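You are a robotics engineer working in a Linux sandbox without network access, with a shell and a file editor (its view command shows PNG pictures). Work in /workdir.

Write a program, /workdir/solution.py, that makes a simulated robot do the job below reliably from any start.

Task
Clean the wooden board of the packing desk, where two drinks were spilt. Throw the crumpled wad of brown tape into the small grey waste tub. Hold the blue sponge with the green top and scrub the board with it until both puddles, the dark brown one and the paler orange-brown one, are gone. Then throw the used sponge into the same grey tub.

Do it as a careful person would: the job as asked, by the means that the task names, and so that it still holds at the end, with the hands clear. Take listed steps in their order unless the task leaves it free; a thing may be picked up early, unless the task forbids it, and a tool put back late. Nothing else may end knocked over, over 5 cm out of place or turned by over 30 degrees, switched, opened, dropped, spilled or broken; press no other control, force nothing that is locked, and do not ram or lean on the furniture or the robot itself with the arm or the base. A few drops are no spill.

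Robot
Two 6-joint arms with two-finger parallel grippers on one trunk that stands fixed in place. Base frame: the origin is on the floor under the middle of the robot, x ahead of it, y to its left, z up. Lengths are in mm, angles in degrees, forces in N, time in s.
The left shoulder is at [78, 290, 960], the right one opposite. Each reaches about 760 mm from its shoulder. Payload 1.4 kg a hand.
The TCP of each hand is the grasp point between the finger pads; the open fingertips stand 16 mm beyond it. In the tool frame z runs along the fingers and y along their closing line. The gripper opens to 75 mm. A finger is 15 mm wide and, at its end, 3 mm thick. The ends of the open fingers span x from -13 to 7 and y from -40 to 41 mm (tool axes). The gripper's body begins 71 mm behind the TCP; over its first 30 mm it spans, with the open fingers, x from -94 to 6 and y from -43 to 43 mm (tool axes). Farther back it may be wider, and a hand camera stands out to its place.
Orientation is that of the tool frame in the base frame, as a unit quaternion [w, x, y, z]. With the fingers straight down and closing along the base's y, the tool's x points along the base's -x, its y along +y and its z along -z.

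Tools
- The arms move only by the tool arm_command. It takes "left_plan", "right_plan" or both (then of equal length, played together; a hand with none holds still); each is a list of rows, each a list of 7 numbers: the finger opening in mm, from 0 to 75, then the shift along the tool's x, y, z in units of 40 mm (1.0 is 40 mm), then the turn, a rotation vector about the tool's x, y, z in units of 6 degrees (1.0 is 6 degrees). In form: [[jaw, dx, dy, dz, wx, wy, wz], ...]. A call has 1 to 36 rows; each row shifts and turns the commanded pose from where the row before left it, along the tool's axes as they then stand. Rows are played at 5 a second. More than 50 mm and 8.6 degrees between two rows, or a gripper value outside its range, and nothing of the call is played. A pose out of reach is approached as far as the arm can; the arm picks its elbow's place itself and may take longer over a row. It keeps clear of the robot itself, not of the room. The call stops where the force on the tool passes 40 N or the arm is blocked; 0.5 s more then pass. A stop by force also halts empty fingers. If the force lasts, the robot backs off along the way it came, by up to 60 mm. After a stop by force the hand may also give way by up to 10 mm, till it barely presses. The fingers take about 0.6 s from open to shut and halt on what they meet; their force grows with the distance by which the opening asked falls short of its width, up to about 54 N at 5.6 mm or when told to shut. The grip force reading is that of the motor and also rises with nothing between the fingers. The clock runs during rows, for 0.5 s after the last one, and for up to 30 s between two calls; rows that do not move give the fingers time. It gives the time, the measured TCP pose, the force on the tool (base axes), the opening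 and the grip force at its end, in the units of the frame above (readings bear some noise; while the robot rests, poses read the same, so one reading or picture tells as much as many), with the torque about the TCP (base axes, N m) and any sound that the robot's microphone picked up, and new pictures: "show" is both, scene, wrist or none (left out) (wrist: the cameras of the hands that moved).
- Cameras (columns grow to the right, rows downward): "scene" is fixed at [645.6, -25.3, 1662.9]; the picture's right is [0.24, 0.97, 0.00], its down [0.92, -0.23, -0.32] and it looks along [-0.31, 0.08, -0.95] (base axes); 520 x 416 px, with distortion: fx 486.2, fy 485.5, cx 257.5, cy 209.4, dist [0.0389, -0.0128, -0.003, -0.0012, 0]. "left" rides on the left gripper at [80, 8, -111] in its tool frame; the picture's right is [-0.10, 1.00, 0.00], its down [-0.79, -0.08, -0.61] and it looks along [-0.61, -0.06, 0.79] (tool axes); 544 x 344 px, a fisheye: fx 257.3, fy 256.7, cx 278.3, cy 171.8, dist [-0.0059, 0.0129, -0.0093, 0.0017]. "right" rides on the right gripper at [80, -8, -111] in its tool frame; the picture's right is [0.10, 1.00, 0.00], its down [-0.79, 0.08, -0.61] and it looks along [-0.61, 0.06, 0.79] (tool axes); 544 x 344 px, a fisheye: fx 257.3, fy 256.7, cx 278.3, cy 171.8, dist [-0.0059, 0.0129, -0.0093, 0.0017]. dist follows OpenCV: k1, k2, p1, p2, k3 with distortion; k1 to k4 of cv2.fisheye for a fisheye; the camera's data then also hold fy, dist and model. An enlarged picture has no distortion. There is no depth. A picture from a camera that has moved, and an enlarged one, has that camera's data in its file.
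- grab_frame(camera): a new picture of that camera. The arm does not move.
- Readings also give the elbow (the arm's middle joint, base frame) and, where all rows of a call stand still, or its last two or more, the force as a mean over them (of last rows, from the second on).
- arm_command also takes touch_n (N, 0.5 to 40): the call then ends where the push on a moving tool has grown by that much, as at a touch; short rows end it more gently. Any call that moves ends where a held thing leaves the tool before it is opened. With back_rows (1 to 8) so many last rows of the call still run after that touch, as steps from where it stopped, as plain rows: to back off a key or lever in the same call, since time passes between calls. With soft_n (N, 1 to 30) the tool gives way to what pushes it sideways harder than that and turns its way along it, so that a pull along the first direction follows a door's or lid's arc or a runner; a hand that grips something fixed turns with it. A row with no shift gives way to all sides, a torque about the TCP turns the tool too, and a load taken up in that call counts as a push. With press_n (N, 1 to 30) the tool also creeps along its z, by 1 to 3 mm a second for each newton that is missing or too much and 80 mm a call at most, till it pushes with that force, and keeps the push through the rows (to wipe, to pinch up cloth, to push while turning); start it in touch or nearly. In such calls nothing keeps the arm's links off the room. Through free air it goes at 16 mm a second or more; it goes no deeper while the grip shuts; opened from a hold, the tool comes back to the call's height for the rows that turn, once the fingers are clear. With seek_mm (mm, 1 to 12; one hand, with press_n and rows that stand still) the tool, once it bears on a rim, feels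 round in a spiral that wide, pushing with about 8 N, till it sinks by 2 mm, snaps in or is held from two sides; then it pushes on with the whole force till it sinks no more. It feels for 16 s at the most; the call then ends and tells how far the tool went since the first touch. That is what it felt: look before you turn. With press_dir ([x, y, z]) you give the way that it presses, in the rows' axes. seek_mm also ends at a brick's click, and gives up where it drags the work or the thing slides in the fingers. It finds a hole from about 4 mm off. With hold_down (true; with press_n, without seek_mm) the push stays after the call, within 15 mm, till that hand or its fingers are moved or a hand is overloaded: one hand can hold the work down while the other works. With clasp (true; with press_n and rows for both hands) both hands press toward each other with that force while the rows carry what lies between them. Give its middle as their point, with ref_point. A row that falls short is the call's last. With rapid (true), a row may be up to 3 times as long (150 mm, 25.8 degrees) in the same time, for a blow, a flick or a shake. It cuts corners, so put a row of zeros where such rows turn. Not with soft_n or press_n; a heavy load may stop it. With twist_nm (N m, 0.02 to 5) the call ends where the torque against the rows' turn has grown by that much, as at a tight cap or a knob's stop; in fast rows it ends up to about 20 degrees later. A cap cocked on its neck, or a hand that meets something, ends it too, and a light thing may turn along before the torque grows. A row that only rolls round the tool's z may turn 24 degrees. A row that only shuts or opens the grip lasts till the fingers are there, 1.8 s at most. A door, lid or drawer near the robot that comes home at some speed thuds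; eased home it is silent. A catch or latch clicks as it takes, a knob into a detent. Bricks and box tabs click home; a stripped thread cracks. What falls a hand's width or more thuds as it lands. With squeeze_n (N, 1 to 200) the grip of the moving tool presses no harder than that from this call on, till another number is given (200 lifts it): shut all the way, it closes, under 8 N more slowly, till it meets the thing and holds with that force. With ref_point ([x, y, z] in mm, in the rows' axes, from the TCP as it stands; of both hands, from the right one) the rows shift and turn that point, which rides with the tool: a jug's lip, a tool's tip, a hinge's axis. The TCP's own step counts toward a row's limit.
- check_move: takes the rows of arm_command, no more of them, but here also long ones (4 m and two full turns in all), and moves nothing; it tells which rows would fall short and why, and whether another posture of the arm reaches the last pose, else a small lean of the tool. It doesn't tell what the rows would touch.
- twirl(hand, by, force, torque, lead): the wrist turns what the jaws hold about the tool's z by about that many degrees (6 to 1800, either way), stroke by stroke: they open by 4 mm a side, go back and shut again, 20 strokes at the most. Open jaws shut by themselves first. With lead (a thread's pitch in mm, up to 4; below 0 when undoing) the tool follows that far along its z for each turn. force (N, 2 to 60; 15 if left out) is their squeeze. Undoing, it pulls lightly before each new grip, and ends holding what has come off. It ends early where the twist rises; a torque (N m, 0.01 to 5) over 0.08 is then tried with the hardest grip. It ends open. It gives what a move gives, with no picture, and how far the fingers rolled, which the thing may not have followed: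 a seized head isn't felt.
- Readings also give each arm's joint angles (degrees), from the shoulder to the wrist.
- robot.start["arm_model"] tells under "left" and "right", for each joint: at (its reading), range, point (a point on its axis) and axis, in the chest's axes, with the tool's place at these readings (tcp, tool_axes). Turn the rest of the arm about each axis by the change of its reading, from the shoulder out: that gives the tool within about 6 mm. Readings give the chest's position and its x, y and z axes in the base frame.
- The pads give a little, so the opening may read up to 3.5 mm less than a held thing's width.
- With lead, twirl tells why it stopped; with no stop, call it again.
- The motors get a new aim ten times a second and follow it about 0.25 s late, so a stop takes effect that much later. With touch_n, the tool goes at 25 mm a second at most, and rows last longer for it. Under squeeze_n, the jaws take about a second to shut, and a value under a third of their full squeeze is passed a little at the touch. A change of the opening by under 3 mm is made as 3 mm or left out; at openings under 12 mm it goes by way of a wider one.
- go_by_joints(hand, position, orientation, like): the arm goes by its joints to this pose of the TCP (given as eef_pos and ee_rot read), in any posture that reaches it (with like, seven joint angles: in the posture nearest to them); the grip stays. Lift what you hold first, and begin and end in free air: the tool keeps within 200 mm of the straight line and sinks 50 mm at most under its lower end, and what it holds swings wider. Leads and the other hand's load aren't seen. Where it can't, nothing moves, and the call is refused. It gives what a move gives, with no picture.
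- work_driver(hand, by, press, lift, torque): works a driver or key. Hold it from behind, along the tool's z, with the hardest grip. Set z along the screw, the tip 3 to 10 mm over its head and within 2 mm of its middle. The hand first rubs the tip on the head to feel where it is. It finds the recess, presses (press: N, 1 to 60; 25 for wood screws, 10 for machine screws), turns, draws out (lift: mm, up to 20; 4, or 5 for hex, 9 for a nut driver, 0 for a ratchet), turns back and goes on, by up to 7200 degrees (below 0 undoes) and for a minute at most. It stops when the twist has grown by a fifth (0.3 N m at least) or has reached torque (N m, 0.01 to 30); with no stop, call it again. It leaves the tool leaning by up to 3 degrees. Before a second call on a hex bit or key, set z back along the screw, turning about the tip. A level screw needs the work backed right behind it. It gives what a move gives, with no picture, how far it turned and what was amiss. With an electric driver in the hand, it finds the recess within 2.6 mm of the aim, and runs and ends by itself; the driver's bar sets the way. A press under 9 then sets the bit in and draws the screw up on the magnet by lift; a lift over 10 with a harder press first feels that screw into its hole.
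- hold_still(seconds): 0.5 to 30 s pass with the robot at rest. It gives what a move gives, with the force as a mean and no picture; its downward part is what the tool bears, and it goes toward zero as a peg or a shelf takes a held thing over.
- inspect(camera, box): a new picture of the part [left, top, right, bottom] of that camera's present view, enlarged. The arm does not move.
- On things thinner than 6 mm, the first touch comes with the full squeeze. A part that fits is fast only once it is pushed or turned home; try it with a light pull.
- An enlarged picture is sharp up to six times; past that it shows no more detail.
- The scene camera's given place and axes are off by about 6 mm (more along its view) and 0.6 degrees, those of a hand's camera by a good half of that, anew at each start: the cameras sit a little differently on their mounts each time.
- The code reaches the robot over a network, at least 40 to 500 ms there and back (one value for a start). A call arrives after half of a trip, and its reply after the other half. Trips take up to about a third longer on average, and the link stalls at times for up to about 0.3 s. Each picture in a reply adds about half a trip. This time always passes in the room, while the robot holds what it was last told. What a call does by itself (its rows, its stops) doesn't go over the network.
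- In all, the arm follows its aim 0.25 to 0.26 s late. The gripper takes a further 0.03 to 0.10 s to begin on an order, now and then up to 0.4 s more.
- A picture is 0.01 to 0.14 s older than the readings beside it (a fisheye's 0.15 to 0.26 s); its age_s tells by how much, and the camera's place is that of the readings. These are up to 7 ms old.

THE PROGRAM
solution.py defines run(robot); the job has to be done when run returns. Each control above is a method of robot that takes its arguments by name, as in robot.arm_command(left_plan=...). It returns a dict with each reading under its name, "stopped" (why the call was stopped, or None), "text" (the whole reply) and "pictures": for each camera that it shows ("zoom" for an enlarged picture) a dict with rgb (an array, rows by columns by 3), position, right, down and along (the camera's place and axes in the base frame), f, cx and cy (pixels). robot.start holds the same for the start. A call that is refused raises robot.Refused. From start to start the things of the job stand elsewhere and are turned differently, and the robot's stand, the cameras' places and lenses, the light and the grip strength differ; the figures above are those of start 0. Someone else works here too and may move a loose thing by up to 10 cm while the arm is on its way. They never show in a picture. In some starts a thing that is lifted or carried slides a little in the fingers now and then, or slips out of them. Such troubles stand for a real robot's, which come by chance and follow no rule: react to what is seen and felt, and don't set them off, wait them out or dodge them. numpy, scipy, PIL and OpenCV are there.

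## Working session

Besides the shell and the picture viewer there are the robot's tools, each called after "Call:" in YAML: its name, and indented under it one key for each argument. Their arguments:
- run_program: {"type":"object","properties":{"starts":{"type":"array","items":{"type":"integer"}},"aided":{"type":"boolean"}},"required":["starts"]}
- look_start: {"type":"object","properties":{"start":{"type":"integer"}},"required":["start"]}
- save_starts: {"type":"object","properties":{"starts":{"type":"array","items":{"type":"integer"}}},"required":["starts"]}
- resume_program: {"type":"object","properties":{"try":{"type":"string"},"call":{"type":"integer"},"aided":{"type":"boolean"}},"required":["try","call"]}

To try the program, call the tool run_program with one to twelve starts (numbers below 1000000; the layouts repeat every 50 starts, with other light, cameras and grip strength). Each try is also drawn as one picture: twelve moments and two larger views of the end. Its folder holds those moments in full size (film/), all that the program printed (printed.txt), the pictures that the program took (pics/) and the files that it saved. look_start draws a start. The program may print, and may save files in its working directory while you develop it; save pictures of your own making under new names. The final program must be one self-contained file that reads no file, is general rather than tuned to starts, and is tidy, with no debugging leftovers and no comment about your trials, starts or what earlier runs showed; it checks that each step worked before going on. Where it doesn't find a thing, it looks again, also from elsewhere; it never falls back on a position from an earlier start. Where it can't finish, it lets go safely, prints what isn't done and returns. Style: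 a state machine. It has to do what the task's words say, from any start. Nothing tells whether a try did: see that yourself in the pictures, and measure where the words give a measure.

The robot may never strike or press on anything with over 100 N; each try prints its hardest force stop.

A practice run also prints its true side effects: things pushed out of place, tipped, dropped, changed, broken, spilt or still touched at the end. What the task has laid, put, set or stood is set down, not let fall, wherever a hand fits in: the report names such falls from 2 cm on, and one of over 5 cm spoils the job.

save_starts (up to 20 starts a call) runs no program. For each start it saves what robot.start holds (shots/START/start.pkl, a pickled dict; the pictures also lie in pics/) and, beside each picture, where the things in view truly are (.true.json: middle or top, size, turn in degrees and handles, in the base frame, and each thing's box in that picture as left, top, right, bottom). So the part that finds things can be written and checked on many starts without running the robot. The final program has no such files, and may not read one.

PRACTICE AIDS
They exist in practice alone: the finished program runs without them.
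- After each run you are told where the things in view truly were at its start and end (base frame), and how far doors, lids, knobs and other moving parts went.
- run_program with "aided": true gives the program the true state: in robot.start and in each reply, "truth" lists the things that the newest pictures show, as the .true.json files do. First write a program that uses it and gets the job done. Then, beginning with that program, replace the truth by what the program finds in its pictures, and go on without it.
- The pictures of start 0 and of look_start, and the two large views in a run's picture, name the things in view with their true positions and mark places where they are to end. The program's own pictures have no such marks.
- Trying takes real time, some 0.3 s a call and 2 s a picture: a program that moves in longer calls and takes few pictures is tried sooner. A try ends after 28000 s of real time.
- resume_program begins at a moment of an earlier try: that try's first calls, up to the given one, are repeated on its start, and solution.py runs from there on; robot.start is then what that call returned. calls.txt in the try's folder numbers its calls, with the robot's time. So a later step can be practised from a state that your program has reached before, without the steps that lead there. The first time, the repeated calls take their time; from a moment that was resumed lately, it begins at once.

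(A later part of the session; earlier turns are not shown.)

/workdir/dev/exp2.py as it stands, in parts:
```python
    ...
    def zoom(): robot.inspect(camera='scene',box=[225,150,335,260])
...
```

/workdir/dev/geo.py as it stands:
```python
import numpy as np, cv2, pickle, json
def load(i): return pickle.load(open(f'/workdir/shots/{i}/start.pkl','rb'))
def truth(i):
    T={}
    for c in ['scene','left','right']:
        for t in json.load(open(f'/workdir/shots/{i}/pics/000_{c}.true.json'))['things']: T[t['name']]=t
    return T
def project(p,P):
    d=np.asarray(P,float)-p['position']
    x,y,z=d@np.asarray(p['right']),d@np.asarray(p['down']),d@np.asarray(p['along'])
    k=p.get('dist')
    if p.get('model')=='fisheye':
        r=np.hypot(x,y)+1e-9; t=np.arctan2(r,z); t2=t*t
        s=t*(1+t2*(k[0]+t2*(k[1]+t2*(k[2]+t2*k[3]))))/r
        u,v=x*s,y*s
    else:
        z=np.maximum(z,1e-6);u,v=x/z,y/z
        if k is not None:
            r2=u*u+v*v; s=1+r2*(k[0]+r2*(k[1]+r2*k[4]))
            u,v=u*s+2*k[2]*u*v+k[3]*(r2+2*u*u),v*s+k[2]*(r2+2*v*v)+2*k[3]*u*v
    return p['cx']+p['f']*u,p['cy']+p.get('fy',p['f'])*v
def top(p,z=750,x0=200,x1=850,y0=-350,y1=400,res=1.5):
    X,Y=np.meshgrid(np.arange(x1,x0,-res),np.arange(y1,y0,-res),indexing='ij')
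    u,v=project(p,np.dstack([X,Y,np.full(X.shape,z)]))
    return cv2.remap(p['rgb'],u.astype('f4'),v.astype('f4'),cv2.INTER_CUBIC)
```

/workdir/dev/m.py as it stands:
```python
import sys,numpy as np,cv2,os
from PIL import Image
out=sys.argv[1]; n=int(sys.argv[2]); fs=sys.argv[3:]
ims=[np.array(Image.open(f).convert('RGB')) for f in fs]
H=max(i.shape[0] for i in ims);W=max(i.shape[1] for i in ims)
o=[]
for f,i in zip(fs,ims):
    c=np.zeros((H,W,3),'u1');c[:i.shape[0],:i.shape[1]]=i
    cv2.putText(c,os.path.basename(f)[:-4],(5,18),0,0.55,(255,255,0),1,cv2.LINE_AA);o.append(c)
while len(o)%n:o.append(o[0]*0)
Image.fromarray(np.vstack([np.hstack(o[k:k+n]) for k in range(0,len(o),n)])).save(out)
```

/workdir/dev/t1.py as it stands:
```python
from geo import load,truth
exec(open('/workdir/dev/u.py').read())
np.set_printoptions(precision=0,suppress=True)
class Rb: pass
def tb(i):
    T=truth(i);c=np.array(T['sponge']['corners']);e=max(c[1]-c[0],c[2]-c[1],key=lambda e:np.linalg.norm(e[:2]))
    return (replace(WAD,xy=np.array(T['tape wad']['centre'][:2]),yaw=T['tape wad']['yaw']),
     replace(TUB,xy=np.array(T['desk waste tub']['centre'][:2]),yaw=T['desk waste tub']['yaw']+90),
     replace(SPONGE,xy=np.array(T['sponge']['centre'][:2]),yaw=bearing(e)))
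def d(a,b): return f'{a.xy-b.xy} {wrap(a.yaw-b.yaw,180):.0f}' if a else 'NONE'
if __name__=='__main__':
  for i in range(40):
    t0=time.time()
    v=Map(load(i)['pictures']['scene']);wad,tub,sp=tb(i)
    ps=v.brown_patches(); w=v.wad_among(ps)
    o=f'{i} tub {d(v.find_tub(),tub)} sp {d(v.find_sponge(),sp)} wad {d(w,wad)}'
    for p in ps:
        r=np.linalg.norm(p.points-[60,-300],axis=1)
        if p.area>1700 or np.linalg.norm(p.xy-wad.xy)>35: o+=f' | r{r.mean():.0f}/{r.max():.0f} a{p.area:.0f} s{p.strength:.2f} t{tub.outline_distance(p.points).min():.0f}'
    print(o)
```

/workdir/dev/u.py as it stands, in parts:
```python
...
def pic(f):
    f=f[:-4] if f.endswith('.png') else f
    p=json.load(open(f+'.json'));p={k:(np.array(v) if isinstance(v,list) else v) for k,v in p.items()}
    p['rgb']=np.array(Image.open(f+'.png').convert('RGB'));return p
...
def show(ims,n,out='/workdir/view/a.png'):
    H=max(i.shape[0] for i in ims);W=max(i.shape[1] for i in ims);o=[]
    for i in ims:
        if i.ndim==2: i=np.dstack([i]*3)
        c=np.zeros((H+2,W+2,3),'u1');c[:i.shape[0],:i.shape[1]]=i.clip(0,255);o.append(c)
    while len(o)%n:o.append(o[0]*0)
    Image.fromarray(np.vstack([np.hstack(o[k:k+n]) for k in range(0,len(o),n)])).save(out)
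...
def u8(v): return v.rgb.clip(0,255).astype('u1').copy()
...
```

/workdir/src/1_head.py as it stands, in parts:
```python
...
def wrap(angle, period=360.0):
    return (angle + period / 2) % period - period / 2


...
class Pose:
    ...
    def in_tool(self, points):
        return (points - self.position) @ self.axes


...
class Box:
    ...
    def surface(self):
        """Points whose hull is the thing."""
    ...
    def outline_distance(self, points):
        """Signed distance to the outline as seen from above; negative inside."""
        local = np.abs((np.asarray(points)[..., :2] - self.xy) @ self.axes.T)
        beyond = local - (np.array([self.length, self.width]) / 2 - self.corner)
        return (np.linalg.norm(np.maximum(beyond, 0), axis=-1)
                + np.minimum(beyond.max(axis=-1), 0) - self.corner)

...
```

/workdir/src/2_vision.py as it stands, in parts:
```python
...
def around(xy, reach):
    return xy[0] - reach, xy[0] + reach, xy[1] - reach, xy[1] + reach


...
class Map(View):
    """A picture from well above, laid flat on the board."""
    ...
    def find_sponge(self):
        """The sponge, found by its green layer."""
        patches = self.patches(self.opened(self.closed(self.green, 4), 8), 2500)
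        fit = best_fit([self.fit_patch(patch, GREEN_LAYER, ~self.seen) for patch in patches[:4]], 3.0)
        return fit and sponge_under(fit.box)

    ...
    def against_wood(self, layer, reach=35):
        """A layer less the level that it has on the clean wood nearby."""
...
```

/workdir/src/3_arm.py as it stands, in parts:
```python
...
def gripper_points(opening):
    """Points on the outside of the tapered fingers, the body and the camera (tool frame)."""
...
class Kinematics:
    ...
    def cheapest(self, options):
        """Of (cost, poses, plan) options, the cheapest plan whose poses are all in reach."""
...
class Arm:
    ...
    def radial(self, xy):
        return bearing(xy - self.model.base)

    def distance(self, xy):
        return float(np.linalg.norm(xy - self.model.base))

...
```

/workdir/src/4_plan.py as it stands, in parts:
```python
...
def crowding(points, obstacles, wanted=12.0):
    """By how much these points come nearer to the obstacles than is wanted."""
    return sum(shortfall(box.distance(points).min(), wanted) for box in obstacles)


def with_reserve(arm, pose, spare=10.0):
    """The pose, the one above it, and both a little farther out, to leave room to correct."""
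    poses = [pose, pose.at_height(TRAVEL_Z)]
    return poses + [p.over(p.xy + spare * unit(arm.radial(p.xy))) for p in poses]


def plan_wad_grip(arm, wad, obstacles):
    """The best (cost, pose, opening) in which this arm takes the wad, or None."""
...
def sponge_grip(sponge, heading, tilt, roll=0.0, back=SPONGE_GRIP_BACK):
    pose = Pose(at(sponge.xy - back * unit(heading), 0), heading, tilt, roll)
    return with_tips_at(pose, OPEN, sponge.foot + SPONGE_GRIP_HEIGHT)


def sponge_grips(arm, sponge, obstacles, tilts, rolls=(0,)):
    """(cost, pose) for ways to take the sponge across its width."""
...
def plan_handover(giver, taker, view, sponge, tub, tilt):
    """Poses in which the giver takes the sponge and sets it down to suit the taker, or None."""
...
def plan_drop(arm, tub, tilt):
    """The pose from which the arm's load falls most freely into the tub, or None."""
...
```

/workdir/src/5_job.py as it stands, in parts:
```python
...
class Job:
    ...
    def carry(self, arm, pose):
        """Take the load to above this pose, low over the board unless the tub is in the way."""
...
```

```bash
cd /workdir && sed -i 's/for patch in patches\[:4\]\], 3.0)/for patch in patches[:4]], 5.0)/' src/2_vision.py && cd dev && cat > t3.py <<'EOF'
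from t1 import *
for i in range(40):
    t0=time.time()
    r=Rb();r.start=load(i);A={s:Arm(r,s) for s in ('left','right')}
    wad,tub,sp=tb(i); v=Map(r.start['pictures']['scene'])
    o=f'{i} '
    gs=[(plan_wad_grip(A[s],wad,[tub,sp]),s) for s in A]
    g,s=min(((g,s) for g,s in gs if g),key=lambda x:x[0][0])
    o+=f'{s[0]}:{g[0]:.0f} '
    arm=A['right']
    g=arm.model.cheapest([(c,with_reserve(arm,p),(c,p)) for c,p in sponge_grips(arm,sp,[tub],[45]) if c<40])
    if g: o+=f'direct {g[0]:.0f} turn {g[1].heading-arm.radial(sp.xy):.0f}'
    else:
        h=plan_handover(A['left'],arm,v,sp,tub,45)
        o+=f'hand {h[0].angles} cr{crowding(h[0].carry(gripper_points(75)),[tub]):.0f} -> {h[1].xy} {h[1].heading:.0f}' if h else 'NO HANDOVER'
    grip=sponge_grip(sp,sp.yaw,45);arm.load=grip.in_tool(sp.surface())
    d=plan_drop(arm,tub,45)
    op=replace(tub,length=122,width=92)
    o+=f' | drop r{arm.distance(tub.xy):.0f} rel{wrap(tub.yaw-arm.radial(tub.xy),180):.0f} {d.angles-[arm.radial(tub.xy),0,0]} z{d.z:.0f} m{-op.outline_distance(d.carry(arm.load)).max():.0f}' if d else ' nodrop'
    print(o,f'{time.time()-t0:.1f}s')
EOF
python3 t3.py
```

```text
0 l:30 hand [-19.  25.   0.] cr0 -> [389. 203.] 57 | drop r559 rel10 [10. 45.  0.] z848 m16 1.0s
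1 r:2 direct 9 turn 33 | drop r564 rel-69 [-65.  45.   0.] z848 m14 0.7s
2 l:2 hand [-21.  25.   0.] cr0 -> [448. 155.] 50 | drop r602 rel-0 [ 0. 45.  0.] z848 m16 0.9s
3 l:1 hand [-57.  25.   0.] cr0 -> [323. 213.] -117 | drop r616 rel-2 [ 0. 45.  0.] z848 m15 0.9s
4 r:1 hand [-40.  25.   0.] cr0 -> [448. 167.] 50 | drop r686 rel-74 [-75.  45.  48.] z863 m14 1.2s
5 l:4 direct 22 turn 62 | drop r582 rel16 [15. 45.  0.] z848 m15 0.7s
6 r:2 direct 7 turn -2 | drop r662 rel-71 [-70.  45.  48.] z863 m14 0.9s
7 r:1 direct 7 turn -9 | drop r594 rel6 [ 5. 45.  0.] z848 m15 0.7s
8 r:3 hand [-9. 25.  0.] cr0 -> [375. 168.] 41 | drop r673 rel-78 [-80.  45.  48.] z863 m13 0.9s
9 r:0 hand [-84.  25.   0.] cr0 -> [420. 153.] -128 | drop r649 rel8 [10. 45.  0.] z848 m15 1.2s
10 r:0 hand [88. 25.  0.] cr0 -> [422. 182.] 23 | drop r599 rel-75 [-75.  45.  24.] z858 m12 1.0s
11 r:10 hand [-78.  25.   0.] cr0 -> [364. 168.] 42 | drop r662 rel-1 [ 0. 45.  0.] z848 m15 1.0s
12 r:3 direct 20 turn -36 | drop r648 rel-71 [-70.  45.  24.] z858 m12 0.7s
13 r:1 hand [-45.  25.   0.] cr0 -> [365. 215.] 59 | drop r619 rel4 [ 5. 45.  0.] z848 m15 1.0s
14 r:3 hand [-64.  25.   0.] cr0 -> [472. 132.] 46 | drop r651 rel-77 [-75.  45.  48.] z863 m13 1.0s
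15 r:6 hand [-26.  25.   0.] cr0 -> [423. -47.] 35 | drop r569 rel5 [ 5. 45.  0.] z848 m16 0.9s
16 r:1 hand [-78.  25.   0.] cr0 -> [395. 177.] -125 | drop r625 rel-78 [-75.  53.  24.] z862 m12 1.0s
17 l:7 direct 10 turn 37 | drop r636 rel-70 [-70.  45.  24.] z858 m12 0.7s
18 l:0 direct 7 turn 2 | drop r544 rel-88 [-90.  45.  12.] z854 m12 0.6s
19 r:4 direct 8 turn -12 | drop r655 rel-66 [-65.  45.  24.] z858 m11 0.9s
20 r:1 hand [-48.  25.   0.] cr0 -> [472. 132.] 46 | drop r637 rel-73 [-70.  53.  24.] z862 m12 1.0s
21 r:70 direct 9 turn -25 | drop r543 rel7 [ 5. 45.  0.] z848 m15 0.6s
22 r:38 direct 9 turn -26 | drop r624 rel-77 [-75.  53.  24.] z862 m12 0.6s
23 r:4 direct 8 turn 16 | drop r574 rel2 [ 0. 45.  0.] z848 m15 0.6s
24 l:8 hand [-95.  25.  12.] cr0 -> [436. 167.] 51 | drop r688 rel22 [20. 53.  0.] z853 m13 0.9s
25 r:18 direct 16 turn 71 | drop r576 rel-76 [-75.  45.  12.] z854 m12 0.6s
26 r:1 direct 7 turn -8 | drop r601 rel-75 [-75.  45.  24.] z858 m12 0.6s
27 l:4 hand [-17.  25.   0.] cr0 -> [484. 144.] 46 | drop r625 rel-78 [-75.  53.  24.] z862 m12 0.8s
28 r:2 direct 8 turn -22 | drop r626 rel22 [20. 45.  0.] z848 m15 0.7s
29 l:1 hand [71. 25.  0.] cr0 -> [507. 121.] 28 | drop r664 rel30 [30. 53.  0.] z853 m14 0.9s
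30 l:4 hand [-46.  25.   0.] cr0 -> [377. 143.] 54 | drop r597 rel-69 [-70.  45.  12.] z854 m12 1.0s
31 r:22 hand [-48.  25.   0.] cr0 -> [398. 122.] 21 | drop r685 rel-74 [-75.  45.  48.] z863 m14 1.1s
32 r:2 hand [-24.  25.   0.] cr0 -> [401. 203.] 56 | drop r655 rel20 [20. 45.  0.] z848 m16 1.0s
33 r:1 hand [-40.  25.   0.] cr0 -> [388. 131.] 53 | drop r573 rel28 [25. 45.  0.] z848 m14 1.0s
34 r:2 direct 11 turn -52 | drop r590 rel-72 [-70.  53.  12.] z858 m13 0.9s
35 r:8 hand [-64.  25.   0.] cr0 -> [413. 191.] 54 | drop r616 rel-82 [-80.  45.  24.] z858 m11 0.9s
36 r:14 direct 8 turn 11 | drop r693 rel-68 [-70.  45.  48.] z863 m13 0.7s
37 r:32 hand [-69.  25.   0.] cr0 -> [484. 108.] 44 | drop r609 rel8 [10. 45.  0.] z848 m15 0.9s
38 r:2 hand [-62.  25.   0.] cr0 -> [422. 110.] 18 | drop r576 rel-76 [-75.  45.  12.] z854 m12 1.0s
39 r:13 direct 8 turn 16 | drop r594 rel-71 [-70.  45.  12.] z854 m12 0.6s
```

```bash
cd /workdir && python3 dev/m.py view/a.png 2 runs/012_start4/pics/024_zoom.png runs/012_start4/pics/030_scene.png runs/012_start4/pics/023_right.png runs/012_start4/pics/075_zoom.png; grep -h "!!" runs/*/log.txt | cut -c1-200 | sort | uniq -c | head
```

```text
      1   !! 62 stopped in row 2 (right hand): the arm was blocked; the commanded pose is now the measured one
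      1   !! 69 right hand out of reach, approached as far as the arm can: row 11 (row 11: the arm would meet the robot's body; short by 4.0 mm and 1.0 degrees)
      1   !! 70 right hand out of reach, approached as far as the arm can: row 1 (row 1: the arm would meet the robot's body; short by 11.0 mm and 0.0 degrees)
      1   !! 71 right hand out of reach, approached as far as the arm can: row 1 (row 1: the arm would meet the robot's body; short by 11.0 mm and 0.0 degrees)
      1   !! 72 right hand out of reach, approached as far as the arm can: row 1 (row 1: the arm would meet the robot's body; short by 12.0 mm and 0.0 degrees)
      1   !! 73 right hand out of reach, approached as far as the arm can: row 1 (row 1: the arm would meet the robot's body; short by 11.0 mm and 0.0 degrees)
      1   !! 74 right hand out of reach, approached as far as the arm can: row 1 (row 1: the arm would meet the robot's body; short by 12.0 mm and 0.0 degrees)
```

View /workdir/view/a.png

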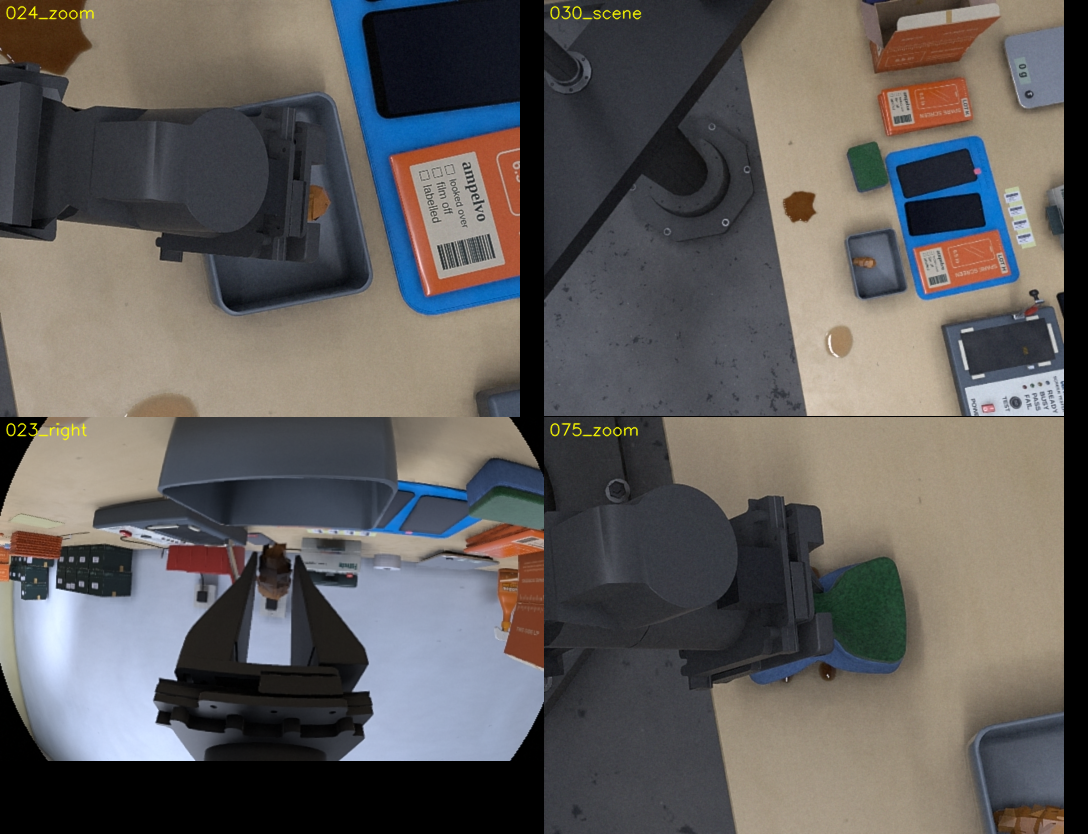

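```bash
cd /workdir/dev && cat > t9.py <<'EOF'
exec(open('/workdir/dev/u.py').read())
area=around((461,50),85)
fsn=sorted(glob.glob('../runs/015_start4/pics/*zoom.png'))[1::2]+sorted(glob.glob('../runs/014_start4/pics/*zoom.png'))[-3:]
ims=[];b=[]
for f in fsn:
    v=Map(pic(f),area,1.0)
    br=v.against_wood(v.brown,60); y=v.against_wood(v.yellow,60); l=v.against_wood(v.light,60)
    g=lambda a,s=1.5:cv2.GaussianBlur(a.astype('f4'),(0,0),s)
    ims.append([cv2.resize(x,None,fx=1.2,fy=1.2) for x in (u8(v),128+g(br)*1500,128+g(y)*1500,128+g(l)*600)])
    print(f[-20:],'centre',g(br,6)[85,85].round(3),g(y,6)[85,85].round(3),g(l,6)[85,85].round(3),'noise',g(br)[120:150,110:150].std().round(4))
show([r[k] for k in range(4) for r in ims],6)
EOF
python3 t9.py
```

```text
t4/pics/079_zoom.png centre 0.08 0.064 -0.093 noise 0.0037
t4/pics/085_zoom.png centre 0.044 0.036 -0.036 noise 0.0042
t4/pics/090_zoom.png centre 0.02 0.014 -0.006 noise 0.0036
t4/pics/101_zoom.png centre -0.037 0.023 -0.21 noise 0.005
t4/pics/106_zoom.png centre -0.042 0.011 -0.188 noise 0.0043
t4/pics/111_zoom.png centre -0.037 0.011 -0.17 noise 0.0046
```

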